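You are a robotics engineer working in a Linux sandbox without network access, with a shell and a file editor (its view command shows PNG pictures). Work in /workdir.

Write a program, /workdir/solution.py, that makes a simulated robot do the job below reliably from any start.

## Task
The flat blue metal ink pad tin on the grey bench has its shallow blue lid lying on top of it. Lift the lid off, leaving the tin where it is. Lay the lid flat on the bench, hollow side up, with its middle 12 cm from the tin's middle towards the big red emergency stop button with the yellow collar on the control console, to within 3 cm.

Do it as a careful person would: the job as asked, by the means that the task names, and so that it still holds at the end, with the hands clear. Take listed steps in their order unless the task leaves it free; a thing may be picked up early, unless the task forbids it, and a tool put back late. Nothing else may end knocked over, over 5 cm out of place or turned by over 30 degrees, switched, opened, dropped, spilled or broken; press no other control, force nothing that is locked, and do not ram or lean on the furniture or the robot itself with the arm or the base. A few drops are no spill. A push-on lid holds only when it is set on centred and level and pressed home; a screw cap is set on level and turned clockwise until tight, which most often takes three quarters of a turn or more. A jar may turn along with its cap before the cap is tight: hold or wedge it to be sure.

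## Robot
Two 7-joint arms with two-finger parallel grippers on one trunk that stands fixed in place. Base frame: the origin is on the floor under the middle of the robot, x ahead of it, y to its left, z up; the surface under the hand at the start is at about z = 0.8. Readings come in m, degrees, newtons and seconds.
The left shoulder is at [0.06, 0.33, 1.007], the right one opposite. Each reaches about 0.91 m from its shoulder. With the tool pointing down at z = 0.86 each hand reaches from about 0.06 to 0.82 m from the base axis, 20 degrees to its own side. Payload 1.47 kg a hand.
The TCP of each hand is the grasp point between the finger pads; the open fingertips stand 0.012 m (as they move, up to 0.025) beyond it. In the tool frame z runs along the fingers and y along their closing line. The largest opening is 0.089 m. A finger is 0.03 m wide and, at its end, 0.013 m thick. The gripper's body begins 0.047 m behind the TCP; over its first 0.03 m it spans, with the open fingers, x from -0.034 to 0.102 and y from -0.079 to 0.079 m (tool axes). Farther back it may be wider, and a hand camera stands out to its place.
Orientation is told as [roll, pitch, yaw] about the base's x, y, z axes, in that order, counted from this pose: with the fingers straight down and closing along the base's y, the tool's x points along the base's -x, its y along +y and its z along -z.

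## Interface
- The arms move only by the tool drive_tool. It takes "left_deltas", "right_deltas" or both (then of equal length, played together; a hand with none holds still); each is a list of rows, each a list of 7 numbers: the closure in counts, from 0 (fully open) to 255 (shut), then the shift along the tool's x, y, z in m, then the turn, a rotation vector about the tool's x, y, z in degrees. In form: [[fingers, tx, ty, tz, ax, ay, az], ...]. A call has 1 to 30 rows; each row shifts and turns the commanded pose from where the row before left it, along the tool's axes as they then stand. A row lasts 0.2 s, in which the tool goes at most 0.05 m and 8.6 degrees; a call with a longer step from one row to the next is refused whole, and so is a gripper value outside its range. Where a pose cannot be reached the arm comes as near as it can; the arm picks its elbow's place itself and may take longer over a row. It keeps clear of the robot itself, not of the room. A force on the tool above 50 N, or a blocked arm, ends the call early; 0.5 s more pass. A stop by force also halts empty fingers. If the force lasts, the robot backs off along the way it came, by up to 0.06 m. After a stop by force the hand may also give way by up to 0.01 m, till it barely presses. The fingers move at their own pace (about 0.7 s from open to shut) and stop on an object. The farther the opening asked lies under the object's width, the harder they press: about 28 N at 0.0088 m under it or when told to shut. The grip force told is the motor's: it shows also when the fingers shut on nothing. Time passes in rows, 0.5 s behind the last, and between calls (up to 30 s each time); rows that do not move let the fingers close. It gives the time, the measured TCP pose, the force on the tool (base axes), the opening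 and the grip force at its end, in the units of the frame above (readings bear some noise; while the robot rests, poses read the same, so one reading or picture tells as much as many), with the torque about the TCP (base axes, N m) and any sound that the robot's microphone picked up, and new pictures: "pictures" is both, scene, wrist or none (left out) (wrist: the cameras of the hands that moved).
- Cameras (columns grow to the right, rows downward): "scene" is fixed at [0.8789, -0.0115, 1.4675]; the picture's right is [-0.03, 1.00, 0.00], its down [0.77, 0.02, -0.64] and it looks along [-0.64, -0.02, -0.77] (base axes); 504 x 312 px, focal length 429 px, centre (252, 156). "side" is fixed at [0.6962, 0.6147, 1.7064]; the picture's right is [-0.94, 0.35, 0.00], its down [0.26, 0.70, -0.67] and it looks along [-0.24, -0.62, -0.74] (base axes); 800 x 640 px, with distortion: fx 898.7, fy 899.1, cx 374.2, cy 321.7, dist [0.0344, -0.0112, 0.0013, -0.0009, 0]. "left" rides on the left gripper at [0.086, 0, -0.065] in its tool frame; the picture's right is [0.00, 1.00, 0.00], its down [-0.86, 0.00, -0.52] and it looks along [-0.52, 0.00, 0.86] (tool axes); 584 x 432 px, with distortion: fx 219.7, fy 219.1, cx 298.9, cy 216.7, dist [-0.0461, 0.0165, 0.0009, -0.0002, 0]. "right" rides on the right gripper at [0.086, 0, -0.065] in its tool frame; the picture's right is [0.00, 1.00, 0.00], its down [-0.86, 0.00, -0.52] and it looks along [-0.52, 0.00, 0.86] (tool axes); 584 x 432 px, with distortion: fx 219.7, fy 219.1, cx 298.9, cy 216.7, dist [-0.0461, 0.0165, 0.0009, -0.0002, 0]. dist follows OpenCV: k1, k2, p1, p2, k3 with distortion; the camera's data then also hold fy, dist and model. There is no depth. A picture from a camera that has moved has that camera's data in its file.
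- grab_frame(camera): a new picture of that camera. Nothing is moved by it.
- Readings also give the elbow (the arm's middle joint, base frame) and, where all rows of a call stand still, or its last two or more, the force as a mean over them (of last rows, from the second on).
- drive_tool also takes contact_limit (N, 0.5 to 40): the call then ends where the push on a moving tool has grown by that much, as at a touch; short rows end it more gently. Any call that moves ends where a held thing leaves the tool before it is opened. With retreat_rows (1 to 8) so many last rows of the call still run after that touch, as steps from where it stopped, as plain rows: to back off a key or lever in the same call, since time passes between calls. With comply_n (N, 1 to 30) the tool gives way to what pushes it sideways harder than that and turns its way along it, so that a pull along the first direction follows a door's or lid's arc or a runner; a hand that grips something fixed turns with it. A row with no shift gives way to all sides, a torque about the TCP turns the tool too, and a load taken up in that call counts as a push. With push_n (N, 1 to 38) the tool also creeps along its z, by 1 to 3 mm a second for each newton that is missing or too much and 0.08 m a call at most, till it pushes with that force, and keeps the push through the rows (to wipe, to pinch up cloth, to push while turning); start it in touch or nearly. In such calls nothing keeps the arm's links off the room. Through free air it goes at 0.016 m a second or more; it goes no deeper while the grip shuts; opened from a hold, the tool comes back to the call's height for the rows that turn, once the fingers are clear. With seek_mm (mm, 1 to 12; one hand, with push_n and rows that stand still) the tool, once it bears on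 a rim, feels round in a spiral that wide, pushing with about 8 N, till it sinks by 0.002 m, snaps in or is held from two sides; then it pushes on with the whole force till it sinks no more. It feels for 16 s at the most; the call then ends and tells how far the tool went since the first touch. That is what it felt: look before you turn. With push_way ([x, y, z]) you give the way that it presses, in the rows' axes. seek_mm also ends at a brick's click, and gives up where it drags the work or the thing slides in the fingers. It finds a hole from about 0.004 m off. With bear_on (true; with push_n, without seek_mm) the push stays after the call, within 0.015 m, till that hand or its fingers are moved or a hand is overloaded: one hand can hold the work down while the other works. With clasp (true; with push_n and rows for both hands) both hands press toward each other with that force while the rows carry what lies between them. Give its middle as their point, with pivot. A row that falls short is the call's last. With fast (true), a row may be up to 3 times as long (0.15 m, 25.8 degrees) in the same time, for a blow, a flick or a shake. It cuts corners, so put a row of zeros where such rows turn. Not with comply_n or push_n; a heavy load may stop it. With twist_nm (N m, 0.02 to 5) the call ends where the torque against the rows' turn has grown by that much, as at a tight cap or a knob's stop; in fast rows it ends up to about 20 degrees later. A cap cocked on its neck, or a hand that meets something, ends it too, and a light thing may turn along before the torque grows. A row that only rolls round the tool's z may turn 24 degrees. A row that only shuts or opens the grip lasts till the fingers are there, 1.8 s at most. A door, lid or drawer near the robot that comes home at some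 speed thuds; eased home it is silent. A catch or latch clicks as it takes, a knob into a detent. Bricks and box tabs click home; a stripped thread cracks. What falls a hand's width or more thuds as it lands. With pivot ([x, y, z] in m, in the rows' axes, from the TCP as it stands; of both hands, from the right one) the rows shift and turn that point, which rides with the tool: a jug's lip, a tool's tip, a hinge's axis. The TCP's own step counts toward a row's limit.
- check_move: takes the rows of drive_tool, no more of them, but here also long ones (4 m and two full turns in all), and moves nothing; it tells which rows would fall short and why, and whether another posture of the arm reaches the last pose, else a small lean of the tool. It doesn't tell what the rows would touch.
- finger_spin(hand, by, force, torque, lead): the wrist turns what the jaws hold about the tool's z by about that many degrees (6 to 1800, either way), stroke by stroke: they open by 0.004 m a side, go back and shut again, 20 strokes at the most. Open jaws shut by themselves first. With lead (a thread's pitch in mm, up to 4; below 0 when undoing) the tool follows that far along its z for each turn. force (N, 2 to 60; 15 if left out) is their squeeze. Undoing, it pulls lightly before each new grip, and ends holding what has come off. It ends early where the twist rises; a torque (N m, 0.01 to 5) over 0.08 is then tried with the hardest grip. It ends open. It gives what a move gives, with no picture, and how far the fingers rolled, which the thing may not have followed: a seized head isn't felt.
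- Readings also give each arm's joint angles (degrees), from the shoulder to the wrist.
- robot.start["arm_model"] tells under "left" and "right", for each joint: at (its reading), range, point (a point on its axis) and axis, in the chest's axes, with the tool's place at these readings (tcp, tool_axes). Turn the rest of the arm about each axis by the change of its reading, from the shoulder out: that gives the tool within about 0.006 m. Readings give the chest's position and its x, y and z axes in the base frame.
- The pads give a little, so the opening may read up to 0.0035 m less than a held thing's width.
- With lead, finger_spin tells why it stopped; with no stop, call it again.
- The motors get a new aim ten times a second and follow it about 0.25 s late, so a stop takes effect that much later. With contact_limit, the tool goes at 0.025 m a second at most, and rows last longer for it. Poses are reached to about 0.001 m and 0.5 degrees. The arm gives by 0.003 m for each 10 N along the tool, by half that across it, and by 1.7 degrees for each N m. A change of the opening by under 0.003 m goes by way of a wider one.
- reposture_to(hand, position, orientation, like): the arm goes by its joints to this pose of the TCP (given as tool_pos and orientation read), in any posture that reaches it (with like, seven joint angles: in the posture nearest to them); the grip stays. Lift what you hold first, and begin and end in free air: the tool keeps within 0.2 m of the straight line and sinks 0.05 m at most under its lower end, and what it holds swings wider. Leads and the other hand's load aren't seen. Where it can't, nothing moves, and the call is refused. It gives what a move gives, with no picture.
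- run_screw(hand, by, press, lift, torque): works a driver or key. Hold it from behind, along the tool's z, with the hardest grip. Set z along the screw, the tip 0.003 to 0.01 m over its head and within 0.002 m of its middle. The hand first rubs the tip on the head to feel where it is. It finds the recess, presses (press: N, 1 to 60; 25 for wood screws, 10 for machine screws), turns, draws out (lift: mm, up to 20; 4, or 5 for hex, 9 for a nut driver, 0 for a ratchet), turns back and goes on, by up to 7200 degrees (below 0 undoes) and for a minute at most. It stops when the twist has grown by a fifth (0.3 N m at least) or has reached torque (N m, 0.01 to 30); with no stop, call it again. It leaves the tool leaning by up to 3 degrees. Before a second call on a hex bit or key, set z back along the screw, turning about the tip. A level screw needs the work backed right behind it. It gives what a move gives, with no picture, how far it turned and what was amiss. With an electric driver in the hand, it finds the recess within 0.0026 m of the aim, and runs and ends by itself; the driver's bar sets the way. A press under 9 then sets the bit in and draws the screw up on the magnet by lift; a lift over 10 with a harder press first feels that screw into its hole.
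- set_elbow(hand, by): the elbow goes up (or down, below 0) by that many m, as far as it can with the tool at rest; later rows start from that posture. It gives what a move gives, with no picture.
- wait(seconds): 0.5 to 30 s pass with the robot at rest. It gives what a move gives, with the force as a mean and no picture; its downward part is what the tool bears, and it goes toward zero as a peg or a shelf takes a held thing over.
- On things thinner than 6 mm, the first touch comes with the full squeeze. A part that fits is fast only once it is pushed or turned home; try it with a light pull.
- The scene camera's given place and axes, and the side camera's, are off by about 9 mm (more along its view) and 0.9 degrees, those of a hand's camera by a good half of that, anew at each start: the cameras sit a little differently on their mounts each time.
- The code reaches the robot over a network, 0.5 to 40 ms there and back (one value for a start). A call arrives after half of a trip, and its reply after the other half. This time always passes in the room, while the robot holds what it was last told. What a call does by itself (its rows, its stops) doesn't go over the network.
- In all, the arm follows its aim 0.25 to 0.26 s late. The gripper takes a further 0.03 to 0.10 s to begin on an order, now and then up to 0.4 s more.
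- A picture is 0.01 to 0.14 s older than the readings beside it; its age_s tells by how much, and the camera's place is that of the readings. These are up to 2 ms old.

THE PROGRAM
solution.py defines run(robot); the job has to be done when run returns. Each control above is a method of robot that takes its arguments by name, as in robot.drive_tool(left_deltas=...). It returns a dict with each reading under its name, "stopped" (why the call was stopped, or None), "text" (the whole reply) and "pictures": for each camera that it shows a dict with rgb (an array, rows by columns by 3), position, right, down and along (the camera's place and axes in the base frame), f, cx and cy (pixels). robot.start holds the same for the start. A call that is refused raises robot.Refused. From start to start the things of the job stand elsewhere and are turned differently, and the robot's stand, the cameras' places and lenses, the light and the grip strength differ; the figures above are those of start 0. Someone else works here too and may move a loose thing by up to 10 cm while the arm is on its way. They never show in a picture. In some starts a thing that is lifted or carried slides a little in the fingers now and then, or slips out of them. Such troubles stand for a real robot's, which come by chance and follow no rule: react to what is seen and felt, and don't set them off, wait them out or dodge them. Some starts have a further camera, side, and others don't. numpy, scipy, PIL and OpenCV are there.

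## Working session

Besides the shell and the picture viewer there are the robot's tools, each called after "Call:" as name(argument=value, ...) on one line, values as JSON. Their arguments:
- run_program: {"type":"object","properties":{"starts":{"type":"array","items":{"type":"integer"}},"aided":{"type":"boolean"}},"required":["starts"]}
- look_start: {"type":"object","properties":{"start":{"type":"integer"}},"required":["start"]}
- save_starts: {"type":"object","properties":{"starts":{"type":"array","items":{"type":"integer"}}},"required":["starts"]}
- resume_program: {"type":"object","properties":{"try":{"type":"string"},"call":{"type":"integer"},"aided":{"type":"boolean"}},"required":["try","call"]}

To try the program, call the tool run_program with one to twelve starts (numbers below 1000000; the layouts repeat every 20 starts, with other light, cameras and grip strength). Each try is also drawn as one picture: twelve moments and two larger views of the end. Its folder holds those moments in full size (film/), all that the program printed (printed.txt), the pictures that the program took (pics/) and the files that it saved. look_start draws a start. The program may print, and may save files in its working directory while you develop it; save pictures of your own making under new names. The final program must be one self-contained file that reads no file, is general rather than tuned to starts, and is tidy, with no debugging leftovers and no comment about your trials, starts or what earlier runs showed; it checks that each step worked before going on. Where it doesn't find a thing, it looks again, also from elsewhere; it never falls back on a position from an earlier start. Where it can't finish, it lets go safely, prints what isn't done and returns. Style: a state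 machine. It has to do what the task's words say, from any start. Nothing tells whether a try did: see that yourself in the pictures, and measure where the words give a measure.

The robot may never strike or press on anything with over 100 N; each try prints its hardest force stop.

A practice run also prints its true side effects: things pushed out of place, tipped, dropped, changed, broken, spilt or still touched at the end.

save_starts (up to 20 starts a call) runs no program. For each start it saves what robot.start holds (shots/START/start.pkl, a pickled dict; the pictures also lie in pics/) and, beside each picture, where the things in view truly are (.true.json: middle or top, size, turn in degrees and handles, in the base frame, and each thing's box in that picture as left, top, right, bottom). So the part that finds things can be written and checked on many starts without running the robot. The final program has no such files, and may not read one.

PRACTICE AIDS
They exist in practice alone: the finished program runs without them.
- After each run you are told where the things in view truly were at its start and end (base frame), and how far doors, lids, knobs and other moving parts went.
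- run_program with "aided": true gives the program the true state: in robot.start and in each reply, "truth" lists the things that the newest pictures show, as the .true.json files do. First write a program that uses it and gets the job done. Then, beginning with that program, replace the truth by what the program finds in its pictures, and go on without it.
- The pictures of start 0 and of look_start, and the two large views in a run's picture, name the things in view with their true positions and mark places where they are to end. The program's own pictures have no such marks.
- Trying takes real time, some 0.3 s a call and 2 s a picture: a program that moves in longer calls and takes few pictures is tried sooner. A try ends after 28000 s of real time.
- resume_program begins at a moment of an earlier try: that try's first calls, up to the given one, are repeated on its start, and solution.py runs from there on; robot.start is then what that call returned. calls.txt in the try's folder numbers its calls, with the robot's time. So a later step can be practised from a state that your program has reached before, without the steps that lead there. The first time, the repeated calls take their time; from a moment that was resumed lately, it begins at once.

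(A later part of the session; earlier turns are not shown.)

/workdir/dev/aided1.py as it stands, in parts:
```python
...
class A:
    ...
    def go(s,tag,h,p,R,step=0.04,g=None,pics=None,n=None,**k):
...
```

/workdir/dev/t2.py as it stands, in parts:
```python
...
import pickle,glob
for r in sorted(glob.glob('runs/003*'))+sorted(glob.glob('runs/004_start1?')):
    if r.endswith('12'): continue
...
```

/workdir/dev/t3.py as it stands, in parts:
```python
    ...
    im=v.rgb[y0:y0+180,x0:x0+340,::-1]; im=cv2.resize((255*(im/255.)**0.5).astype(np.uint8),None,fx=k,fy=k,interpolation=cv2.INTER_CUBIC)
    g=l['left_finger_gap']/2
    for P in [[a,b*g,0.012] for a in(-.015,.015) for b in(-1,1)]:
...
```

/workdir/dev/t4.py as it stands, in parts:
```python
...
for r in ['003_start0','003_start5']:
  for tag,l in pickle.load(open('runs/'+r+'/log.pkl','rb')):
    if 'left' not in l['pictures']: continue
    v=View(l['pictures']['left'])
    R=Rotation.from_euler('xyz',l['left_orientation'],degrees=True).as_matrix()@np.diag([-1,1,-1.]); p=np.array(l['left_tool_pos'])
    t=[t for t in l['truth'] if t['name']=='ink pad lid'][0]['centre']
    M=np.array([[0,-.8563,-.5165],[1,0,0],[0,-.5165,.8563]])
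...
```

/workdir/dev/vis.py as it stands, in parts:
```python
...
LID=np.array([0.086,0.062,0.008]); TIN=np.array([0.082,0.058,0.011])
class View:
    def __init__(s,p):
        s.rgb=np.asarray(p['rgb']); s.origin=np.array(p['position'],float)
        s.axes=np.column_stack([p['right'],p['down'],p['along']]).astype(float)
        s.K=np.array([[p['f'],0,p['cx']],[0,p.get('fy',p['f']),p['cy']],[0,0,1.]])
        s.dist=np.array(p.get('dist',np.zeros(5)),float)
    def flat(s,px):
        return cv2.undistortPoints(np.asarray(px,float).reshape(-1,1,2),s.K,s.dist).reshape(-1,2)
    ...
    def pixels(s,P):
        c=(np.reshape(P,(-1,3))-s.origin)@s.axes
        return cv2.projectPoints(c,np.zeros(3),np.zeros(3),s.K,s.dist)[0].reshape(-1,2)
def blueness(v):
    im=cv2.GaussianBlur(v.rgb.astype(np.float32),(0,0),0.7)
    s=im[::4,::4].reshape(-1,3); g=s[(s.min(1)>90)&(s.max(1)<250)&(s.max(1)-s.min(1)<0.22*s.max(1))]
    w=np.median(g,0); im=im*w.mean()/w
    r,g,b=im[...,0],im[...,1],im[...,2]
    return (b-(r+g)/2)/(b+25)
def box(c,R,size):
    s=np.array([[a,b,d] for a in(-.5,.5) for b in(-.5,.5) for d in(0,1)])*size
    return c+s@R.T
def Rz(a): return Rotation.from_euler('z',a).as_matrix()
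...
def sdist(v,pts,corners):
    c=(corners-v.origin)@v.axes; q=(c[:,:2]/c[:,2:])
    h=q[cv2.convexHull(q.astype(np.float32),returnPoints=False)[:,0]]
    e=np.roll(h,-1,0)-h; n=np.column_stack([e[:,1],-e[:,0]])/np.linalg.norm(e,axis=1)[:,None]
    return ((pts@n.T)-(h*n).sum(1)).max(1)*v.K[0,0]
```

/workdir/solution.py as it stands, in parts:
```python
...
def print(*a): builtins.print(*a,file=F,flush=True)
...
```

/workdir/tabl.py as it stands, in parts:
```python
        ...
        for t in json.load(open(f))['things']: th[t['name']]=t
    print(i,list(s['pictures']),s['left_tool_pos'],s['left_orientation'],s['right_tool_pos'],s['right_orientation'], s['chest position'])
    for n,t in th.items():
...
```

```bash
cd /workdir; cat >> dev/vis.py <<'E'
from scipy.ndimage import map_coordinates, gaussian_filter1d
def edge_points(v,mask,count=160):
    ring=max(cv2.findContours(mask.astype(np.uint8),cv2.RETR_EXTERNAL,cv2.CHAIN_APPROX_NONE)[0],key=len)[:,0].astype(float)
    t=gaussian_filter1d(ring,2,axis=0,order=1,mode='wrap'); n=np.column_stack([-t[:,1],t[:,0]]); n/=np.linalg.norm(n,axis=1,keepdims=True)+1e-9
    k=max(1,len(ring)//count); ring,n=ring[::k],n[::k]
    s=np.arange(-3,4.01,0.25); P=ring[:,None]+s[None,:,None]*n[:,None]
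    red=cv2.GaussianBlur(v.rgb[...,0].astype(np.float32),(0,0),0.7)
    prof=map_coordinates(red,[P[...,1],P[...,0]],order=1,cval=0)
    g=np.gradient(prof,axis=1); w=np.clip(g-0.6*g.max(1,keepdims=True),0,None)+1e-9
    at=(w*s).sum(1)/w.sum(1)
    ok=(prof[:,-1]>prof.min(1)+20)&(prof[:,-1]>65)
    return (ring+at[:,None]*n)[ok]
def toolpose(l,h):
    return np.array(l[h+'_tool_pos']),Rotation.from_euler('xyz',l[h+'_orientation'],degrees=True).as_matrix()@np.diag([-1,1,-1.])
E
cat > dev/t5.py <<'E'
import sys; sys.path.insert(0,'dev')
from vis import *
import pickle,glob,copy
np.set_printoptions(suppress=True,precision=1,linewidth=200)
def lidfit(v,t,th=0.009):
    b=blueness(v); n,lab=cv2.connectedComponents((b>0.15).astype(np.uint8)); u=v.pixels(t)[0].astype(int)
    f=v.flat(edge_points(v,lab==lab[u[1],u[0]]))
    def res(p):
        R=Rz(p[3]); return np.minimum(sdist(v,f,box(p[:3]+[0,0,0.011],R,LID)),sdist(v,f,box(p[:3],R,[.082,.058,th])))
    s=least_squares(res,[t[0],t[1],0.8,np.pi/2],loss='soft_l1',f_scale=.5,x_scale=[.001,.001,.001,.02])
    return (s.x[:3]-[t[0],t[1],0.8])*1000,np.degrees(s.x[3])-90,np.median(abs(s.fun)),len(f)
def fingerpts(v,p,R,gap):
    g=v.rgb.max(2); dark=((cv2.GaussianBlur(g,(0,0),1)<75)&(blueness(v)<0.15)).astype(np.uint8)
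    out=[]
    for side in(-1,1):
        tip=v.pixels(p+R@[0.0,side*(gap/2+0.003),0.004])[0]
        yy,xx=np.mgrid[:g.shape[0],:g.shape[1]]; m=dark*(np.hypot(xx-tip[0],yy-tip[1])<75)
        n,lab,st,_=cv2.connectedComponentsWithStats(m); e=edge_points(v,lab==1+np.argmax(st[1:,4]),400)
        top=e[:,1].min(); inner=e[np.argmax(-side*e[:,0])]
        topx=e[e[:,1]<top+1.5,0].mean()
        keep=(-side*(e[:,0]-topx)>-2)&(e[:,1]<inner[1]+18)
        out.append(e[keep])
    return out
def fres(v,F,p,R,gap,sh,m):
    w=copy.copy(v); w.origin=v.origin+R@sh
    r=[]
    for side,f in zip((-1,1),F):
        C=np.array([[a,side*(gap/2+m[3]+b),z] for a in(m[0],m[1]) for b in(0,0.008) for z in(-0.03,m[2])])
        r.append(sdist(w,f,p+C@R.T))
    return np.concatenate(r)
D=[]
for r in sorted(glob.glob('runs/003*'))+sorted(glob.glob('runs/004_start1?')):
    if r.endswith('12'): continue
    log=dict(pickle.load(open(r+'/log.pkl','rb')))
    l=log['near']; v=View(l['pictures']['left']); t=np.array([t for t in l['truth'] if t['name']=='ink pad lid'][0]['centre'])
    p,R=toolpose(l,'left'); gap=l['left_finger_gap']
    e=lidfit(v,t); F=[v.flat(f) for f in fingerpts(v,p,R,gap)]
    D.append((r,log,v,F,p,R,gap,R.T@(-e[0]/1000),t))
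s=least_squares(lambda m:np.concatenate([fres(v,F,p,R,gap,sh,m) for r,log,v,F,p,R,gap,sh,t in D]),[-.015,.015,.012,0],loss='soft_l1',x_scale=.001)
print(s.x*1000)
for m in [s.x,[-.015,.015,.012,0]]:
  E=[]
  for r,log,v,F,p,R,gap,sh,t in D:
    o=least_squares(lambda x:fres(v,F,p,R,gap,x,m),np.zeros(3),loss='soft_l1',f_scale=.5,x_scale=.001)
    row=[]
    for tag in['hover','near','down']:
        w=View(log[tag]['pictures']['left']); w.origin=w.origin+R@o.x; e=lidfit(w,t); row.append(np.r_[e[0],e[1],e[2]])
    E.append(np.concatenate(row))
    if m is s.x: print(r[5:],o.x*1000,round(np.median(abs(o.fun)),2),len(o.fun),*row)
  print(np.mean(E,0),np.std(E,0),sep='\n')
E
python3 dev/t5.py
```

```text
[-14.7  14.9  10.    0.8]
003_start0 [ 2.7  7.  -0.3] 0.17 126 [ 0.8 -0.1 -2.2 -0.6  0.1] [-0.   0.6 -0.7 -0.6  0.2] [-0.2  0.8 -0.1 -0.5  0.2]
003_start1 [-7.5 -5.4 11.2] 0.28 142 [-0.6 -0.  -1.3 -0.1  0.1] [-0.  -0.2  0.3 -0.2  0.1] [ 0.1  0.4  0.9 -0.1  0.2]
003_start2 [-1.7  0.3  7.1] 0.24 135 [ 1.3 -1.1 -1.8 -0.2  0.1] [ 0.1 -0.3 -0.6 -0.2  0.2] [ 0.   0.4 -0.1 -0.1  0.2]
003_start3 [-1.1 -0.3 -2.1] 0.17 133 [-0.  -0.3 -0.6  0.3  0.1] [-0.1 -0.2  0.4  0.2  0.1] [ 0.2 -0.   1.1  0.4  0.2]
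003_start4 [-2.6 -3.2  5.5] 0.23 133 [ 1.1  1.5 -2.1  0.1  0.1] [ 0.3 -0.1  0.2 -0.   0.1] [-0.2  0.2 -0.   0.   0.2]
003_start5 [ 5.   1.4 -1.2] 0.58 125 [-0.2 -0.4 -1.6 -0.9  0.1] [-0.8  1.  -1.3 -0.9  0.1] [ 0.1  0.6  0.4 -0.8  0.2]
003_start6 [ 1.1 -0.2  0. ] 0.3 128 [ 0.7 -0.8 -2.8  0.1  0.1] [ 0.1 -0.2 -0.2  0.1  0.2] [0.2 0.1 0.4 0.2 0.3]
003_start7 [ 2.5  7.7 -7.2] 0.09 124 [ 0.3 -0.9 -1.9 -0.1  0.1] [ 0.1  0.1 -0.2 -0.1  0.1] [ 0.2  0.6  0.1 -0.   0.2]
003_start8 [ 1.6 -2.3 -5.7] 0.22 127 [-0.  -0.1 -1.4 -0.5  0.2] [ 0.4  0.3  0.2 -0.5  0.1] [ 0.2 -0.1  0.5 -0.4  0.1]
003_start9 [-6.  -0.5 -5.4] 0.11 131 [-0.4  0.7 -3.1  0.1  0.1] [0.5 1.4 1.1 0.3 0.1] [0.1 0.7 0.1 0.1 0.2]
004_start10 [ 1.2 -3.  -3.6] 0.13 126 [ 0.  -0.7 -1.5  0.2  0.1] [0.7 0.  1.6 0.2 0.1] [ 0.2 -0.2  1.   0.2  0.2]
004_start11 [4.2 4.2 1.3] 0.15 124 [-0.1  0.5 -2.2  0.   0.1] [-0.   0.3 -0.4 -0.1  0.1] [-0.6  0.2 -0.2  0.   0.1]
004_start13 [-4.5  0.2  3.2] 0.13 133 [ 1.4 -1.  -2.2 -0.5  0.1] [ 0.3 -0.2 -0.4 -0.6  0.1] [ 0.4  0.2  0.1 -0.5  0.2]
004_start14 [-4.4 -2.4 -7.3] 0.15 130 [ 1.5 -0.8 -0.   0.4  0.2] [ 0.1 -0.3  0.4  0.1  0.1] [-0.   0.3  0.6  0.3  0.2]
004_start15 [ 0.3  1.  -2.3] 0.1 127 [-0.2 -1.2 -1.6 -0.1  0.1] [ 0.7  0.1 -0.2 -0.2  0.2] [-0.3 -0.1  0.6 -0.1  0.3]
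004_start16 [ 1.6 -5.7  1.6] 0.11 129 [ 0.4 -0.3 -2.4  0.1  0.1] [ 0.  -0.1 -0.2  0.   0.1] [-0.3  0.   0.6  0.   0.3]
004_start17 [ 2.8  2.9 -0.6] 0.12 128 [-0.7  0.3 -2.4  0.2  0.1] [ 0.1 -0.2  0.6  0.1  0.1] [0.  0.  1.2 0.2 0.2]
004_start18 [-8.6  2.4  6.4] 0.27 140 [ 0.5 -1.9 -1.7  0.1  0. ] [ 0.5 -0.6  0.3  0.1  0.2] [-0.4  0.2 -0.2  0.3  0.3]
[ 0.3 -0.4 -1.8 -0.1  0.1  0.2  0.1  0.  -0.1  0.1 -0.   0.2  0.4 -0.   0.2]
[0.7 0.8 0.7 0.3 0.  0.3 0.5 0.7 0.3 0.  0.3 0.3 0.5 0.3 0.1]
[ 0.3  1.1 -5.2 -0.1  0.1  0.2  1.6 -3.3 -0.1  0.1 -0.   1.7 -3.  -0.   0.2]
[0.7 0.8 0.7 0.3 0.  0.3 0.5 0.6 0.3 0.  0.3 0.3 0.4 0.3 0.1]
```

```bash
cd /workdir; cat > dev/main.py <<'E'
"""Lift the lid off the ink pad tin and lay it on the bench, hollow side up,
12 cm from the tin towards the emergency stop button.

The lid lies on the tin hollow side up, so it is carried level. Units are
metres and degrees; poses are in the robot's base frame unless said otherwise.
"""

from collections import Counter
from dataclasses import dataclass
from enum import Enum, auto
from itertools import combinations, product

import cv2
import numpy as np
from scipy.ndimage import gaussian_filter1d, map_coordinates
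from scipy.optimize import least_squares
from scipy.spatial.transform import Rotation

# The job
OFFSET = 0.12                 # from the tin's middle to the lid's middle
TOLERANCE = 0.03
WELL_PLACED = 0.012           # a lid that lies farther off than this is laid again

# The things: length, width, height
LID = np.array([0.086, 0.062, 0.008])
TIN = np.array([0.082, 0.058, 0.009])
PAD_TOP = 0.011               # the pad stands a little above the tin's wall
COLLAR_RADIUS = 0.018         # a ring that lies on the button's yellow collar
COLLAR_DEPTH = 0.030          # the collar lies this far below the middle of the red part
BENCH_ABOUT = 0.8

# The gripper: closure in counts, and how far the tips stand beyond the TCP at each gap
OPEN, AJAR, GRIP = 0, 36, 115
AJAR_GAP = 0.077
TIP_GAPS = [0.054, 0.061, 0.068, 0.079, 0.089]
TIP_LENGTHS = [0.0224, 0.0210, 0.0195, 0.0160, 0.0120]
FINGER_WIDTH, FINGER_THICKNESS = 0.030, 0.013
PAD_END, PAD_INSET = 0.010, 0.0008    # an open finger's pad, as the hand camera sees it

# The handling
FULL_BITE, LEAST_BITE = 0.013, 0.002  # how far the fingertips reach below the lid's rim
STANDOFF = 0.035
CARRY_HEIGHT = 0.031          # of the lid's underside above the bench
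SURVEY_HEIGHT = 0.17
MOST_VISITS = 12              # to any one state

UP = np.array([0.0, 0.0, 1.0])
FINGERS_DOWN = np.diag([-1.0, 1.0, -1.0])
SIDE = {"left": 1.0, "right": -1.0}

# Places to look around from: hand, position, pitch, yaw
LOOKOUTS = [
    ("right", (0.50, -0.12, 1.15), -28, -25),
    ("right", (0.52, -0.42, 1.15), -28, -10),
    ("right", (0.60, -0.27, 1.12), -20, -20),
    ("right", (0.42, -0.40, 1.20), -25, -50),
    ("left", (0.50, 0.12, 1.15), -28, 0),
    ("left", (0.52, 0.40, 1.15), -28, 15),
]


# --------------------------------------------------------------------------- geometry

def turned(roll=0.0, pitch=0.0, yaw=0.0):
    return Rotation.from_euler("xyz", [roll, pitch, yaw], degrees=True).as_matrix()


@dataclass
class Pose:
    p: np.ndarray
    R: np.ndarray

    def __matmul__(self, other):
        return Pose(self.world(other.p), self.R @ other.R)

    def world(self, points):
        return self.p + np.asarray(points) @ self.R.T

    def local(self, points):
        return (np.asarray(points) - self.p) @ self.R

    def inverse(self):
        return Pose(-self.R.T @ self.p, self.R.T)

    def raised(self, by):
        return Pose(self.p + by * UP, self.R)

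    def near(self, other, distance, angle):
        return np.linalg.norm(self.p - other.p) <= distance and self.angle_to(other) <= angle

    def angle_to(self, other):
        return np.degrees(Rotation.from_matrix(self.R.T @ other.R).magnitude())

    @property
    def yaw(self):
        """The heading of the x axis."""
        return np.degrees(np.arctan2(self.R[1, 0], self.R[0, 0]))

    @property
    def tilt(self):
        return np.degrees(np.arccos(min(1.0, abs(self.R[2, 2]))))


@dataclass
class Layout:
    """Where the tin and the lid are: the middle of each underside, with x along the length."""
    tin: Pose
    lid: Pose

    @property
    def bench(self):
        return self.tin.p[2]

    @property
    def middle(self):
        return (self.tin.p + self.lid.p) / 2

    def boxes(self):
        return box_corners(self.tin, TIN), box_corners(self.lid, LID)


def box_corners(pose, size):
    return pose.world(np.array(list(product((-0.5, 0.5), (-0.5, 0.5), (0, 1)))) * size)


def upright(pose):
    """The tool's axes with the same heading and the fingers straight down."""
    return turned(yaw=pose.yaw + 180) @ FINGERS_DOWN


# --------------------------------------------------------------------------- pictures

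class View:
    """A picture with its camera, evened out so that grey things look grey."""

    def __init__(self, picture):
        axes = np.column_stack([picture["right"], picture["down"], picture["along"]])
        self.camera = Pose(np.array(picture["position"], float), axes.astype(float))
        self.f = picture["f"]
        self.matrix = np.array([[self.f, 0, picture["cx"]],
                                [0, picture.get("fy", self.f), picture["cy"]],
                                [0, 0, 1.0]])
        self.dist = np.array(picture.get("dist", np.zeros(5)), float)

        rgb = cv2.GaussianBlur(np.asarray(picture["rgb"], np.float32), (0, 0), 0.7)
        samples = rgb[::4, ::4].reshape(-1, 3)
        low, high = samples.min(1), samples.max(1)
        grey = samples[(low > 80) & (high - low < 0.22 * high)]
        self.rgb = rgb / np.maximum(np.median(grey if len(grey) else samples, axis=0), 1)
        red, green, blue = np.moveaxis(self.rgb, 2, 0)
        self.blue = (blue - (red + green) / 2) / (blue + 0.14) > 0.14
        self.dark = (self.rgb.max(2) < 0.45) & ~self.blue
        self.bare = ~self.blue & ~self.dark

    def undistorted(self, pixels):
        pixels = np.asarray(pixels, float).reshape(-1, 1, 2)
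        return cv2.undistortPoints(pixels, self.matrix, self.dist).reshape(-1, 2)

    def rays(self, pixels):
        flat = self.undistorted(pixels)
        rays = np.column_stack([flat, np.ones(len(flat))]) @ self.camera.R.T
        return rays / np.linalg.norm(rays, axis=1, keepdims=True)

    def pixels(self, points):
        local = self.camera.local(np.reshape(points, (-1, 3)))
        return cv2.projectPoints(local, np.zeros(3), np.zeros(3), self.matrix, self.dist)[0][:, 0]

    def sample(self, image, pixels):
        return map_coordinates(image.astype(np.float32), [pixels[..., 1], pixels[..., 0]], order=1)

    def covered_by(self, corners):
        """The mask of the pixels that a convex body takes up."""
        mask = np.zeros(self.blue.shape, np.uint8)
        pixels = np.clip(self.pixels(corners), -5000, 5000).round().astype(np.int32)
        return cv2.fillConvexPoly(mask, cv2.convexHull(pixels), 1).astype(bool)

    def outside(self, edge, corners):
        """How many pixels each undistorted edge point lies outside a convex body's outline."""
        local = self.camera.local(corners)
        flat = local[:, :2] / np.maximum(local[:, 2:], 0.01)
        hull = flat[cv2.convexHull(flat.astype(np.float32), returnPoints=False)[:, 0]]
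        sides = np.roll(hull, -1, axis=0) - hull
        normals = sides[:, ::-1] * [1, -1] / (np.linalg.norm(sides, axis=1, keepdims=True) + 1e-12)
        return (edge @ normals.T - (hull * normals).sum(1)).max(1) * self.f

    def edge(self, mask, count=160):
        """Sub-pixel points of a dark patch's outline, where it stands against something light."""
        ring = outline(mask)
        normals = gaussian_filter1d(ring, 2, axis=0, order=1, mode="wrap")[:, ::-1] * [-1, 1]
        normals /= np.linalg.norm(normals, axis=1, keepdims=True) + 1e-9
        every = max(1, len(ring) // count)
        ring, normals = ring[::every], normals[::every]
        steps = np.arange(-3, 4.01, 0.25)
        profile = self.sample(self.rgb[..., 0], ring[:, None] + steps[:, None] * normals[:, None])
        rise = np.gradient(profile, axis=1)
        weight = np.clip(rise - 0.6 * rise.max(1, keepdims=True), 0, None) + 1e-9
        points = ring + normals * (weight @ steps / weight.sum(1))[:, None]
        return points[profile[:, -1] > np.maximum(profile.min(1) + 0.11, 0.36)]


def outline(mask):
    rings, _ = cv2.findContours(mask.astype(np.uint8), cv2.RETR_EXTERNAL, cv2.CHAIN_APPROX_NONE)
    return max(rings, key=len)[:, 0].astype(float)


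def patches(mask, least):
    """The connected parts of a mask that have at least so many pixels, the largest first."""
    _, labels, stats, _ = cv2.connectedComponentsWithStats(mask.astype(np.uint8))
    areas = stats[:, cv2.CC_STAT_AREA]
    return [labels == i for i in np.argsort(-areas) if i and areas[i] >= least]


def mount_error(view, tool, gap):
    """How far a hand camera sits from its given place, in tool axes, told by the open fingers."""
    rows, columns = np.indices(view.dark.shape)
    fingers = []
    for side in (-1, 1):
        face = gap / 2 + PAD_INSET
        column, row = view.pixels(tool.world([0, side * face, 0]))[0]
        found = patches(view.dark & (np.hypot(columns - column, rows - row) < 75), 500)
        edge = view.edge(found[0], 400) if found else []
        if len(edge) < 60:
            return None
        inward = -side * edge[:, 0]
        tip = edge[:, 1] < edge[:, 1].min() + 1.5
        edge = edge[(inward > inward[tip].mean() - 2) & (edge[:, 1] < edge[inward.argmax(), 1] + 18)]
        if len(edge) < 40:
            return None
        corners = list(product((-0.0148, 0.0148), (side * face, side * (face + 0.008)), (-0.03, PAD_END)))
        fingers.append((view.undistorted(edge), np.array(corners)))

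    def misses(error):
        return np.concatenate([view.outside(edge, tool.world(corners - error)) for edge, corners in fingers])

    fit = least_squares(misses, np.zeros(3), loss="soft_l1", f_scale=0.5, x_scale=0.001)
    return fit.x if np.mean(np.abs(fit.fun) < 1.5) > 0.85 and np.linalg.norm(fit.x) < 0.025 else None


# --------------------------------------------------------------------------- finding the tin and the lid

@dataclass
class Blob:
    mask: np.ndarray
    pose: Pose                # on the bench, with x along its length
    area: float               # in lids


def blue_blobs(view, bench):
    """The blue patches that are about as large as the tin, the lid, both or a part of them."""
    blobs = []
    for mask in patches(view.blue, 120):
        rays = view.rays(outline(mask))
        if rays[:, 2].max() > -0.2:
            continue
        ring = view.camera.p + rays * ((bench + PAD_TOP - view.camera.p[2]) / rays[:, 2:])
        ring = (ring[:, :2] * 1000).astype(np.float32)
        moments = cv2.moments(ring)
        area = moments["m00"] / 1e6 / (LID[0] * LID[1])
        if 0.15 < area < 2.8:
            _, (a, b), yaw = cv2.minAreaRect(ring)
            x, y = np.array([moments["m10"], moments["m01"]]) / moments["m00"] / 1000
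            blobs.append(Blob(mask, Pose(np.array([x, y, bench]), turned(yaw=yaw + 90 * (b > a))), area))
    return blobs


def closed_layout(v):
    tin = Pose(v[:3], turned(yaw=v[3]))
    return Layout(tin, tin.raised(PAD_TOP))


def free_layout(v):
    return Layout(Pose(v[:3], turned(yaw=v[3])), Pose(v[4:7], turned(v[8], v[9], v[7])))


def fit_outline(view, edge, model, guess, spread):
    """Fit a layout's outline to edge points. Gives the cost, the share of points met and the layout."""
    guess, spread = np.array(guess, float), np.array(spread)

    def misses(steps):
        tin, lid = model(guess + steps * spread).boxes()
        return np.append(np.minimum(view.outside(edge, tin), view.outside(edge, lid)), steps)

    steps = np.zeros(len(guess))
    for loss, scale in (("soft_l1", 2.0), ("cauchy", 0.7)):
        fit = least_squares(misses, steps, loss=loss, f_scale=scale, max_nfev=25, ftol=1e-4)
        steps = fit.x
    return fit.cost, np.mean(np.abs(fit.fun[:len(edge)]) < 1.3), model(guess + steps * spread)


def fit_closed(view, edge, blob):
    return fit_outline(view, edge, closed_layout, [*blob.pose.p, blob.pose.yaw], [0.02, 0.02, 0.01, 20])


def agreement(view, blobs, layout):
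    """The share of the blue and of the layout's outline that overlap; what fingers hide doesn't count."""
    tin, lid = (view.covered_by(corners) for corners in layout.boxes())
    blue = np.any([blob.mask for blob in blobs], axis=0)
    model = (tin | lid) & ~view.dark
    if (lid & blue).sum() < 0.6 * cv2.contourArea(cv2.convexHull(np.float32(view.pixels(layout.boxes()[1])))):
        return 0.0
    return (model & blue).sum() / (model | blue).sum()


def spot_tin(views, bench):
    """The rough layout from far pictures: the blue patch that looks most like the closed tin."""
    best, best_score = None, 0.7
    for view in views:
        for blob in blue_blobs(view, bench):
            edge = view.edge(blob.mask)
            if blob.area < 0.6 or len(edge) < 30 or np.linalg.norm(blob.pose.p[:2]) > 0.95:
                continue
            _, met, layout = fit_closed(view, view.undistorted(edge), blob)
            score = agreement(view, [blob], layout) * (1 + met) / 2 - 3 * abs(layout.bench - bench)
            if score > best_score:
                best, best_score = closed_layout(np.append(blob.pose.p, layout.tin.yaw)), score
    return best


def free_guesses(blobs, last):
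    """Pairs of places, (tin, lid), from which to fit things that don't lie neatly on each other."""
    def opposite(pose):
        centre = np.average([blob.pose.p for blob in blobs], axis=0, weights=[blob.area for blob in blobs])
        return [Pose(2 * centre - pose.p, turned(yaw=pose.yaw + turn)) for turn in (0, -30, 30, 90)]

    pairs = [(last.tin, last.lid)]
    if len(blobs) > 1:
        pairs += [(blobs[0].pose, blobs[1].pose), (blobs[1].pose, blobs[0].pose)]
    pairs += [(last.tin, blob.pose) for blob in blobs[:2]]
    pairs += [(last.tin, lid) for lid in opposite(last.tin)]
    pairs += [(tin, last.lid) for tin in opposite(last.lid)]
    return pairs


def measure_layout(view, blobs, last):
    """The layout that explains a hand camera's picture, or None."""
    edge = np.vstack([view.edge(blob.mask, 220) for blob in blobs]) if blobs else []
    if len(edge) < 60:
        return None
    edge = view.undistorted(edge)

    _, met, layout = fit_closed(view, edge, blobs[0])
    if met < 0.93:
        fits = []
        spread = [0.003, 0.003, 0.0003, 3, 0.02, 0.02, 0.005, 20, 8, 8]
        for tin, lid in free_guesses(blobs, last):
            guess = [*tin.p[:2], last.bench, tin.yaw, *lid.p[:2], last.bench + PAD_TOP / 2, lid.yaw, 0, 0]
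            cost, met, layout = fit_outline(view, edge, free_layout, guess, spread)
            moved = np.linalg.norm(layout.tin.p - last.tin.p) > 0.01
            fits.append((cost + 5 * moved, met, layout))
            if met > 0.96 and not moved:
                break
        _, met, layout = min(fits, key=lambda fit: fit[0])
    if met < 0.85 or agreement(view, blobs, layout) < 0.85:
        return None

    lid = layout.lid
    if lid.tilt < 4:
        rest = layout.bench + PAD_TOP * (lid.p[2] - layout.bench > PAD_TOP / 2)
        lid = Pose(np.append(lid.p[:2], rest), turned(yaw=lid.yaw))
    if lid.R[:, 0] @ last.lid.R[:, 0] < 0:
        lid = Pose(lid.p, lid.R @ turned(yaw=180))
    return Layout(layout.tin, lid)


def tin_in_place(view, tin):
    """Whether no bare bench shows where the tin should be."""
    mask = view.covered_by(box_corners(tin, TIN - [0.006, 0.006, 0]))
    return (mask & view.bare).sum() <= 0.04 * mask.sum()


def hollow_side_up(view, lid):
    """Whether the inside of a wall shows as a band that differs from the floor next to it."""
    contrasts = []
    for axis, side in product((0, 1), (-1, 1)):
        wall = np.zeros((15, 3))
        wall[:, axis] = side * (LID[axis] / 2 - 0.001)
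        wall[:, 1 - axis] = np.linspace(-0.35, 0.35, 15) * LID[1 - axis]
        floor = wall.copy()
        floor[:, axis] -= side * 0.005
        wall[:, 2], floor[:, 2] = LID[2] / 2, 0.001
        shades = [view.sample(view.rgb.mean(2), view.pixels(lid.world(line))) for line in (wall, floor)]
        contrasts.append(abs(np.median(shades[0] / (shades[1] + 1e-6)) - 1))
    return max(contrasts) > 0.1


# --------------------------------------------------------------------------- finding the button

def red_spots(view):
    """The rays to the compact red patches of a picture, each with its width in radians."""
    red, green, blue = np.moveaxis(view.rgb, 2, 0)
    mask = (red > 0.4) & (np.maximum(green, blue) < 0.6 * red) & (np.abs(green - blue) < 0.18 * red)
    spots = []
    for patch in patches(mask, 25):
        rows, columns = np.nonzero(patch)
        if max(np.ptp(rows), np.ptp(columns)) < 3 * np.sqrt(len(rows)):
            spots.append((view.rays([columns.mean(), rows.mean()])[0], np.sqrt(len(rows)) / view.f))
    return spots


def collar_share(view, point):
    """How much of a level ring below the point is yellow."""
    red, green, blue = np.moveaxis(view.rgb, 2, 0)
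    yellow = (red > 0.8) & (green > 0.7 * red) & (blue < 0.8 * green)
    angles = np.radians(np.arange(0, 360, 15))
    ring = COLLAR_RADIUS * np.column_stack([np.cos(angles), np.sin(angles), 0 * angles])
    return max(view.sample(yellow, view.pixels(point + ring - depth * COLLAR_DEPTH * UP)).mean()
               for depth in (0.7, 0.85, 1.0, 1.15))


def locate_button(views, bench):
    """Where two pictures agree on a red thing of the button's size over a yellow collar, or None."""
    best, best_share = None, 0.3
    for (a, spots_a), (b, spots_b) in combinations([(view, red_spots(view)) for view in views], 2):
        for (ray_a, width_a), (ray_b, width_b) in product(spots_a, spots_b):
            if ray_a @ ray_b > np.cos(np.radians(10)):
                continue
            ranges = np.linalg.lstsq(np.column_stack([ray_a, -ray_b]), b.camera.p - a.camera.p, rcond=None)[0]
            ends = a.camera.p + ranges[0] * ray_a, b.camera.p + ranges[1] * ray_b
            point, widths = np.mean(ends, axis=0), ranges * [width_a, width_b]
            if (np.linalg.norm(ends[0] - ends[1]) < 0.025 and 0.015 < widths.min() and widths.max() < 0.07
                    and 0.02 < point[2] - bench < 0.3):
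                share = min(collar_share(a, point), collar_share(b, point))
                if share > best_share:
                    best, best_share = point, share
    return best


# --------------------------------------------------------------------------- the arms

class Arm:
    """One arm with its gripper and its camera."""

    def __init__(self, robot, hand):
        self.robot, self.hand, self.reading = robot, hand, robot.start
        self.closure = OPEN
        self.mount_error = np.zeros(3)

        model = robot.start["arm_model"][hand]
        shoulder, elbow, wrist = (np.array(model["point"][joint]) for joint in (1, 3, 5))
        chest = Pose(np.array(robot.start["chest position"]), np.array(robot.start["chest axes"]).T)
        wrist_in_tool = np.array(model["tool_axes"]) @ (wrist - model["tcp"])
        self.shoulder = chest.world(shoulder)
        self.length = np.linalg.norm(elbow - shoulder) + np.linalg.norm(wrist - elbow)
        self.wrist_aside, self.wrist_back = np.hypot(*wrist_in_tool[:2]), wrist_in_tool[2]

    @property
    def pose(self):
        return Pose(np.array(self.reading[f"{self.hand}_tool_pos"]),
                    turned(*self.reading[f"{self.hand}_orientation"]) @ FINGERS_DOWN)

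    @property
    def gap(self):
        return self.reading[f"{self.hand}_finger_gap"]

    @property
    def holds_lid(self):
        return self.closure == GRIP and abs(self.gap - LID[1]) < 0.005

    @property
    def touched(self):
        return "force" in (self.reading["stopped"] or "")

    def slack(self, pose):
        """How much of the arm's length is to spare at this pose."""
        x, y, z = pose.local(self.shoulder)
        return self.length - np.hypot(np.hypot(x, y) - self.wrist_aside, z - self.wrist_back)

    def within_reach(self, pose):
        """The pose, drawn towards the shoulder as far as is needed to reach it with ease."""
        inward = (self.shoulder - pose.p) * [1, 1, 0]
        poses = (Pose(pose.p + share * inward, pose.R) for share in np.arange(0, 0.6, 0.01))
        return next((drawn for drawn in poses if self.slack(drawn) > 0.02), pose)

    def rows(self, start, end, count):
        shift = (end.p - start.p) / count
        turn = Rotation.from_matrix(start.R.T @ end.R).as_rotvec() / count
        axes = (start.R @ Rotation.from_rotvec(turn * row).as_matrix() for row in range(count))
        return [[self.closure, *(shift @ R).tolist(), *np.degrees(turn).tolist()] for R in axes]

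    def can_follow(self, poses):
        rows = [self.rows(start, end, 1)[0] for start, end in zip([self.pose, *poses], poses)]
        return "every row is in reach" in self.robot.check_move(**{f"{self.hand}_deltas": rows})["text"]

    def move(self, target, step=0.04, **options):
        """Go straight to a pose. Tells whether the tool got there."""
        start = self.pose
        count = np.ceil(max(np.linalg.norm(target.p - start.p) / step, start.angle_to(target) / 7))
        rows = self.rows(start, target, int(np.clip(count, 1, 30)))
        self.reading = self.robot.drive_tool(**{f"{self.hand}_deltas": rows}, **options)
        return not self.reading["stopped"] and self.pose.near(target, 0.006, 3)

    def travel(self, target):
        """Go to a pose through free air, going on once more if the move ends early without a touch."""
        return self.move(target) or (not self.touched and self.move(target))

    def lower_to_touch(self, lowest, step):
        """Sink until the tool touches something or is down at that height. Tells whether it touched."""
        self.move(self.pose.raised(lowest - self.pose.p[2]), step, contact_limit=3)
        return self.touched

    def set_fingers(self, closure):
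        self.closure = closure
        self.reading = self.robot.drive_tool(**{f"{self.hand}_deltas": [[closure, 0, 0, 0, 0, 0, 0]]})

    def rise_to(self, height):
        if self.pose.p[2] < height - 0.005:
            self.travel(self.within_reach(self.pose.raised(height - self.pose.p[2])))

    def park(self, bench):
        self.rise_to(bench + 0.12)
        self.travel(Pose(np.array([0.40, 0.36 * SIDE[self.hand], bench + 0.3]), upright(self.pose)))

    def look(self, calibrate=False):
        """A picture of the hand's camera; with open fingers over the bench it can be calibrated first."""
        view = View(self.robot.grab_frame(camera=self.hand)["pictures"][self.hand])
        error = mount_error(view, self.pose, self.gap) if calibrate else None
        if error is not None:
            self.mount_error = error
        view.camera.p += self.pose.R @ self.mount_error
        return view


# --------------------------------------------------------------------------- planning a grip

@dataclass
class Plan:
    arm: Arm
    style: tuple              # hand, heading, lean and shift of the grip, and the turn on the way
    grip: Pose                # the tool, with the lid where it lies
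    place: Pose               # the tool, with the lid flat on the bench at the goal
    lid_at_goal: Pose
    cost: float

    @property
    def standoff(self):
        return Pose(self.grip.world([0, 0, -STANDOFF]), self.grip.R)


def fingertips(gaps):
    """Points all over the end faces of both fingers at these gaps, in the tool frame."""
    return np.array([(x, side * (gap / 2 + y), np.interp(gap, TIP_GAPS, TIP_LENGTHS))
                     for gap, side, x, y in product(gaps, (-1, 1), np.linspace(-0.5, 0.5, 7) * FINGER_WIDTH,
                                                    np.linspace(0, FINGER_THICKNESS, 4))])


TIPS_HOLDING = fingertips([LID[1]])
TIPS_CLOSING = fingertips(np.linspace(LID[1], AJAR_GAP, 3))


def deepest_grip(layout, heading, lean, shift):
    """A grip across the lid's width, as deep as the bench and the tin allow.

    Gives the tool's pose in the lid's frame and how far the fingertips reach below the rim.
    """
    R = turned(yaw=heading) @ turned(pitch=lean) @ FINGERS_DOWN
    tips = TIPS_HOLDING @ R.T
    tool = Pose(np.array([shift - tips[:, 0].mean(), 0, LID[2] - FULL_BITE - tips[:, 2].min()]), R)
    swept = layout.tin.local((layout.lid @ tool).world(TIPS_CLOSING))
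    over_tin = np.all(np.abs(swept[:, :2]) < TIN[:2] / 2 + [0.003, 0.001], axis=1)
    lack = max(0.0, np.max(np.where(over_tin, PAD_TOP + 0.001, 0.0007) - swept[:, 2])) / layout.lid.R[2, 2]
    return tool.raised(lack), FULL_BITE - lack


def plans(arms, layout, goal, kept):
    """All ways to take the lid to the goal that are in reach, the best first."""
    found = []
    for heading, lean, shift in product((0, 180), (0, -10, 10, -20, 20, -30), (0, -0.014, 0.014, -0.028, 0.028)):
        tool, bite = deepest_grip(layout, heading, lean, shift)
        if bite < LEAST_BITE:
            continue
        grip = layout.lid @ tool
        for arm, turn in product(arms, (0, -25, 25, -50, 50)):
            lid_at_goal = Pose(goal, turned(yaw=layout.lid.yaw + turn))
            place = lid_at_goal @ tool
            slack = min(arm.slack(grip.raised(STANDOFF)), arm.slack(place.raised(CARRY_HEIGHT)))
            if slack < 0.006:
                continue
            style = (arm.hand, heading, lean, shift, turn)
            cost = (1000 * (FULL_BITE - bite) + 60 * abs(shift) + 0.1 * abs(lean) + 0.03 * abs(turn)
                    + 150 * max(0.0, 0.025 - slack) - 2 * slack + 0.005 * arm.pose.angle_to(grip))
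            if kept:
                cost += 1.0 * (style != kept) + 3.0 * (style[:2] != kept[:2])
            found.append(Plan(arm, style, grip, place, lid_at_goal, cost))
    return sorted(found, key=lambda plan: plan.cost)


# --------------------------------------------------------------------------- the state machine

class State(Enum):
    FIND_TIN = auto()
    FIND_BUTTON = auto()
    SURVEY = auto()
    APPROACH = auto()
    GRIP = auto()
    LIFT = auto()
    CARRY = auto()
    SET_DOWN = auto()
    LET_GO = auto()
    GIVE_UP = auto()
    END = auto()


class Job:
    """Each state is a method of the same name; it checks its own result and gives the next state."""

    def __init__(self, robot):
        self.robot = robot
        self.arms = {hand: Arm(robot, hand) for hand in SIDE}
        self.arm = None       # the arm at work
        self.layout = None
        self.button = None
        self.plan = None
        self.visits = Counter()
        self.trouble = ""

    def run(self):
        state = State.FIND_TIN
        while state is not State.END:
            self.visits[state] += 1
            if self.visits[state] > MOST_VISITS:
                state = self.fail(f"{state.name} was tried too often")
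            try:
                state = getattr(self, state.name.lower())()
            except self.robot.Refused as refusal:
                state = State.END if state is State.GIVE_UP else self.fail(f"a move was refused: {refusal}")

    # ----- helpers

    def fail(self, trouble):
        self.trouble = trouble
        return State.GIVE_UP

    @property
    def bench(self):
        return self.layout.bench if self.layout else BENCH_ABOUT

    @property
    def goal(self):
        towards = (self.button - self.layout.tin.p) * [1, 1, 0]
        return self.layout.tin.p + OFFSET * towards / np.linalg.norm(towards)

    @property
    def miss(self):
        """How far the lid is from the goal; infinite unless it lies flat on the bench."""
        lid = self.layout.lid
        flat = lid.tilt < 1 and lid.p[2] < self.bench + PAD_TOP / 2
        return np.linalg.norm(lid.p - self.goal) if flat else np.inf

    def look_around(self, pitched):
        """Pictures from one lookout after the other."""
        used = None
        for hand, position, pitch, yaw in LOOKOUTS:
            arm = self.arms[hand]
            if arm is not used:
                self.work_with(None if used is None else used, arm)
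                used = arm
            arm.travel(Pose(np.array(position), turned(0, pitch * pitched, yaw) @ FINGERS_DOWN))
            yield arm.look()

    def take_up(self, arm):
        """Make this the arm at work, with the other one out of its way."""
        if arm is not self.arm:
            for other in self.arms.values():
                if other is not arm:
                    other.park(self.bench)
            self.arm = arm

    def choose_plan(self):
        """Keep the best plan that the arm's joints can follow. Tells whether there is one."""
        tried = Counter()
        for plan in plans(self.arms.values(), self.layout, self.goal, self.plan and self.plan.style):
            tried[plan.style[:2]] += 1
            if tried[plan.style[:2]] > 3:
                continue
            self.take_up(plan.arm)
            if plan.arm.can_follow([plan.standoff, plan.grip, plan.place.raised(CARRY_HEIGHT), plan.place]):
                self.plan = plan
                return True
        return False

    def measure(self, view, around):
        """Update the layout from a picture. Gives whether that worked, and the blue patches near by."""
        blobs = [blob for blob in blue_blobs(view, self.bench) if np.linalg.norm(blob.pose.p - around) < 0.2]
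        layout = measure_layout(view, blobs, self.layout)
        self.layout = layout or self.layout
        return layout is not None, blobs

    # ----- states

    def find_tin(self):
        if self.visits[State.FIND_TIN] > 3:
            return self.fail("the tin and the lid could not be made out")
        if self.layout is None:
            pictures = list(self.robot.start["pictures"].values())
        else:
            self.arm.park(self.bench)
            pictures = [self.robot.grab_frame(camera=camera)["pictures"][camera]
                        for camera in self.robot.start["pictures"]]
        layout = spot_tin([View(picture) for picture in pictures], self.bench)
        if layout is None:
            sightings = (spot_tin([view], self.bench) for view in self.look_around(pitched=False))
            layout = next(filter(None, sightings), None)
        if layout is None:
            return self.fail("the tin was not found")
        self.layout = layout
        return State.FIND_BUTTON if self.button is None else State.SURVEY

    def find_button(self):
        views = []
        for view in self.look_around(pitched=True):
            views.append(view)
            self.button = locate_button(views, self.bench)
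            if self.button is not None:
                return State.SURVEY
        return self.fail("the emergency stop button was not found")

    def survey(self):
        """Look at the tin and the lid from above, before a grip and after letting go."""
        if self.arm.pose.p[2] > self.bench + SURVEY_HEIGHT + 0.05 and self.choose_plan():
            axes = upright(self.plan.grip)
        else:
            axes = upright(self.arm.pose)
        around = self.layout.middle
        for x, y, height in ((0, 0, 0), (0, 0, 0.03), (0.04, 0.04, 0), (-0.03, -0.04, 0), (0, 0, 0.1)):
            position = np.append(around[:2], self.bench + SURVEY_HEIGHT + height) + axes @ [x, y, 0]
            self.arm.travel(self.arm.within_reach(Pose(position, axes)))
            view = self.arm.look(calibrate=True)
            measured, blobs = self.measure(view, around)
            if measured:
                break
            if blobs:
                around = np.mean([blob.pose.p for blob in blobs], axis=0)
        else:
            return State.FIND_TIN

        tries_left = self.visits[State.SURVEY] < MOST_VISITS and self.visits[State.APPROACH] < MOST_VISITS
        if self.miss > WELL_PLACED and tries_left and self.choose_plan():
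            return State.APPROACH
        if self.miss > TOLERANCE:
            return self.fail("no way was found to take the lid from where it lies")
        if not hollow_side_up(view, self.layout.lid):
            return self.fail("the lid is in its place, but its hollow side was not seen to be up")
        print(f"Done: the lid lies hollow side up, {1000 * self.miss:.0f} mm from its place.")
        return State.END

    def approach(self):
        """Stand off just above the lid, until a close look agrees with the plan."""
        for _ in range(4):
            aimed = self.plan
            if not self.arm.pose.near(aimed.standoff, 0.03, 15):
                self.arm.travel(self.arm.within_reach(aimed.standoff.raised(0.05)))
            if not self.arm.travel(aimed.standoff):
                break
            measured, _ = self.measure(self.arm.look(calibrate=True), self.layout.middle)
            if not measured or not self.choose_plan():
                break
            if self.plan.arm is aimed.arm and self.plan.grip.near(aimed.grip, 0.008, 6):
                return State.GRIP
        return State.LET_GO

    def grip(self):
        """Lower the fingers on both sides of the lid, see that it is still there, and close them."""
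        arm, grip = self.arm, self.plan.grip
        arm.closure = AJAR
        if not arm.move(Pose(grip.world([0, 0, -0.02]), grip.R), 0.01):
            return State.LET_GO
        arm.move(grip, 0.003, contact_limit=4)
        for _ in range(2):
            if not arm.touched and not arm.pose.near(grip, 0.001, 1.5):
                arm.move(grip, 0.001, contact_limit=4)
        if not arm.pose.near(grip, 0.003, 3):
            return State.LET_GO

        lid = self.layout.lid
        measured, _ = self.measure(arm.look(), self.layout.middle)
        if measured and not self.layout.lid.near(lid, 0.005, 8):
            return State.LET_GO
        arm.set_fingers(GRIP)
        return State.LIFT if arm.holds_lid else State.LET_GO

    def lift(self):
        """Raise the lid clear of the tin and see that the tin has stayed behind."""
        arm = self.arm
        arm.move(arm.pose.raised(self.bench + CARRY_HEIGHT - self.layout.lid.p[2]), 0.005)
        if not arm.holds_lid:
            return State.LET_GO
        if not tin_in_place(arm.look(), self.layout.tin):
            arm.lower_to_touch(self.plan.grip.p[2], 0.002)
            return State.LET_GO
        return State.CARRY

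    def carry(self):
        arrived = self.arm.move(self.plan.place.raised(CARRY_HEIGHT), 0.015)
        if not self.arm.holds_lid:
            return State.LET_GO
        return State.SET_DOWN if arrived or self.visits[State.CARRY] % 2 == 0 else State.CARRY

    def set_down(self):
        """Lower the lid until it or the fingertips rest on the bench."""
        arm, place = self.arm, self.plan.place
        level = place.p[2] + max(0.0, self.bench - place.world(TIPS_HOLDING)[:, 2].min())
        if not arm.lower_to_touch(level + 0.008, 0.003) and arm.holds_lid:
            arm.lower_to_touch(level - 0.008, 0.001)
        self.layout.lid = self.plan.lid_at_goal
        return State.LET_GO

    def let_go(self):
        """Open the fingers and rise, then look at what became of the lid."""
        arm = self.arm
        if arm.closure == GRIP:
            arm.set_fingers(AJAR)
        arm.move(Pose(arm.pose.world([0, 0, -0.03]), arm.pose.R), 0.01)
        arm.closure = OPEN
        arm.rise_to(self.bench + 0.09)
        return State.SURVEY

    def give_up(self):
        print(f"Not done: the lid has not been confirmed to lie in its place, because {self.trouble}.")
        if self.arm is not None:
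            if self.arm.holds_lid:
                self.arm.lower_to_touch(self.bench + 0.012, 0.0015)
            if self.arm.closure != OPEN:
                self.arm.set_fingers(AJAR)
            self.arm.rise_to(self.bench + SURVEY_HEIGHT)
        return State.END


def run(robot):
    Job(robot).run()
E
python3 - <<'E'
s=open('/workdir/dev/main.py').read()
s=s.replace('''        used = None
        for hand, position, pitch, yaw in LOOKOUTS:
            arm = self.arms[hand]
            if arm is not used:
                self.work_with(None if used is None else used, arm)
                used = arm
            arm.travel(Pose(np.array(position), turned(0, pitch * pitched, yaw) @ FINGERS_DOWN))
            yield arm.look()
''','''        for hand, position, pitch, yaw in LOOKOUTS:
            self.take_up(self.arms[hand])
            self.arm.travel(Pose(np.array(position), turned(0, pitch * pitched, yaw) @ FINGERS_DOWN))
            yield self.arm.look()
''')
open('/workdir/dev/main.py','w').write(s)
E
cat > dev/t6.py <<'E'
import sys; sys.path.insert(0,'dev')
from main import *
import main,pickle,glob,json,time
np.set_printoptions(suppress=True,precision=1,linewidth=200)
print('spot')
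for i in range(20):
    s=pickle.load(open(f'shots/{i}/start.pkl','rb'))
    t=[t for t in json.load(open(f'shots/{i}/pics/000_scene.true.json'))['things'] if t['name']=='ink pad lid'][0]['centre']
    o=[]; t0=time.time()
    for cams in [['scene'],['side'],['left'],['right'],list(s['pictures'])]:
        L=spot_tin([View(s['pictures'][c]) for c in cams],0.8)
        o.append('-' if L is None else f'{(L.tin.p-t)[:2]*1000} {L.tin.yaw%180-90:.0f}')
    print(i,' | '.join(o),round(time.time()-t0,1))
print('button')
for r in sorted(glob.glob('runs/003*'))+sorted(glob.glob('runs/004_start1?')):
    log=dict(pickle.load(open(r+'/log.pkl','rb')))
    i=int(r.split('start')[1]); b=[t for t in json.load(open(f'shots/{i}/pics/000_scene.true.json'))['things'] if t['name']=='grey bench top'][0]['top']
    V=[View(log['c1']['pictures']['right']),View(log['c2']['pictures']['left'])]
    p=locate_button(V,0.8)
    print(r[5:],None if p is None else ((p-b)*1000,[round(collar_share(v,p),2) for v in V]),[len(red_spots(v)) for v in V])
E
python3 dev/t6.py
```

```text
spot
0 [ 2.5 -0.3] -1 | [-14.   -7.9] -0 | [  2.8 -10.4] -0 | [ 2.5 -3. ] 0 | [-14.   -7.9] -0 0.4
1 [26.6  3.3] -1 | [0.5 8.3] 0 | [2.4 1.6] -0 | [5.2 4.7] -0 | [5.2 4.7] -0 0.4
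2 [10.2  2. ] 0 | [ 0.8 -0.2] -0 | [-0.5 -7.6] 0 | - | [-0.5 -7.6] 0 0.4
3 [0.  6.9] 0 | [0.1 7. ] -0 | [-1.9  4.8] 0 | [7.3 3.8] -1 | [7.3 3.8] -1 0.4
4 [ 9.  10.8] 0 | [-12.  -11.3] -0 | [3.1 0.4] 0 | [0.4 1. ] 0 | [3.1 0.4] 0 0.4
5 [ 2.6 10.3] 0 | [-0.7 -5.8] 0 | [-0.6 -4.4] -1 | - | [-0.7 -5.8] 0 0.4
6 [ 3.6 -4.7] 1 | [-6.5  1.1] -0 | [ 2.4 -2.7] 1 | [-5.7  7.5] 0 | [ 2.4 -2.7] 1 0.5
7 [ -8.5 -11.1] 0 | [-4.5  1.1] -0 | [-4.2 -9. ] -0 | [2.2 1.2] 0 | [2.2 1.2] 0 0.4
8 [ 10.6 -12.7] -0 | [ -6.  -10.7] 0 | [-1.1  1.5] -0 | [-0.3 -3.7] 0 | [ -6.  -10.7] 0 0.4
9 [-1.3 -6.8] 1 | [  0.6 -14.9] 0 | [-11.3  -0.5] 0 | [-4.5  0.2] 1 | [-1.3 -6.8] 1 0.4
10 [-12.8 -25.9] 0 | [ 6.  -3.8] 0 | [-0.7  1.7] 1 | [9.1 9.9] -0 | [ 6.  -3.8] 0 0.4
11 [-1.4 11.6] 0 | [ 8.1 -2.3] 1 | [ 4.8 -6.6] 0 | [-2.4 -0.9] 0 | [-1.4 11.6] 0 0.4
12 [10.5 -4.3] -0 | [ 7.6 -6.2] -0 | [-1.3  2. ] 0 | [ 1.1 10.9] -1 | [ 1.1 10.9] -1 0.4
13 [ -5.2 -16.1] -1 | [ -0.9 -10.4] -0 | [-1.2 -6.6] 0 | [-7.2 -2.8] 0 | [-1.2 -6.6] 0 0.4
14 [ -2.4 -20.3] -1 | [-10.1  13.5] 0 | [-8.4  0.6] 0 | [-3.2 -1.7] 0 | [-10.1  13.5] 0 0.4
15 [-4.8 -1.3] 0 | [-0.3 -5.1] 0 | [-4.7 -3.3] 0 | [-1.2  3.2] -0 | [-1.2  3.2] -0 0.5
16 [-5.8  0.5] 0 | [7.8 2.2] -0 | [1.6 1.1] 0 | [-8.4 -6.4] 1 | [1.6 1.1] 0 0.5
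17 [-1.7  3.4] -1 | [12.1 -5.9] -0 | [ 2.1 -2. ] 0 | - | [-1.7  3.4] -1 0.4
18 [-15.8 -10.3] -0 | [0.3 6.4] -0 | [-4.3 -9.7] 0 | [ 4.7 -0.3] -1 | [0.3 6.4] -0 0.4
19 [ 7.6 -1.4] -0 | [-7.  -0.4] -0 | [ 8.2 -0.4] 0 | [2.9 4.8] 0 | [2.9 4.8] 0 0.4
button
003_start0 (array([ 279.8, -139.8,   90.6]), [np.float32(0.61), np.float32(0.87)]) [3, 2]
003_start1 (array([ 293.8, -133.1,   88.2]), [np.float32(0.45), np.float32(0.85)]) [2, 3]
003_start2 (array([ 285.6, -143.4,   81.3]), [np.float32(0.82), np.float32(0.83)]) [3, 3]
003_start3 (array([ 325.3, -158.1,   70.5]), [np.float32(0.79), np.float32(0.82)]) [3, 3]
003_start4 (array([ 290. , -137.8,   90.8]), [np.float32(0.61), np.float32(0.86)]) [2, 3]
003_start5 (array([ 284.8, -133.5,   84.6]), [np.float32(0.87), np.float32(0.84)]) [2, 3]
003_start6 (array([ 287.7, -132.7,   86.4]), [np.float32(0.85), np.float32(0.86)]) [2, 3]
003_start7 (array([ 286.3, -144. ,   85.5]), [np.float32(0.87), np.float32(0.9)]) [2, 2]
003_start8 None [4, 2]
003_start9 (array([ 303.8, -146.5,   75.9]), [np.float32(0.82), np.float32(0.85)]) [4, 2]
004_start10 (array([ 303.2, -136.4,   85.9]), [np.float32(0.84), np.float32(0.9)]) [2, 3]
004_start11 (array([ 292.8, -141.4,   84.1]), [np.float32(0.38), np.float32(0.87)]) [2, 4]
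004_start12 (array([ 296.7, -137.3,   78.4]), [np.float32(0.88), np.float32(0.86)]) [2, 3]
004_start13 None [3, 3]
004_start14 (array([ 296.3, -139.3,   79.5]), [np.float32(0.81), np.float32(0.86)]) [2, 3]
004_start15 (array([ 288.4, -137. ,   83.5]), [np.float32(0.81), np.float32(0.83)]) [2, 3]
004_start16 None [4, 2]
004_start17 (array([ 298.7, -138.1,   82.8]), [np.float32(0.61), np.float32(0.85)]) [2, 3]
004_start18 (array([ 285.6, -137.2,   85.8]), [np.float32(0.85), np.float32(0.82)]) [3, 3]
```

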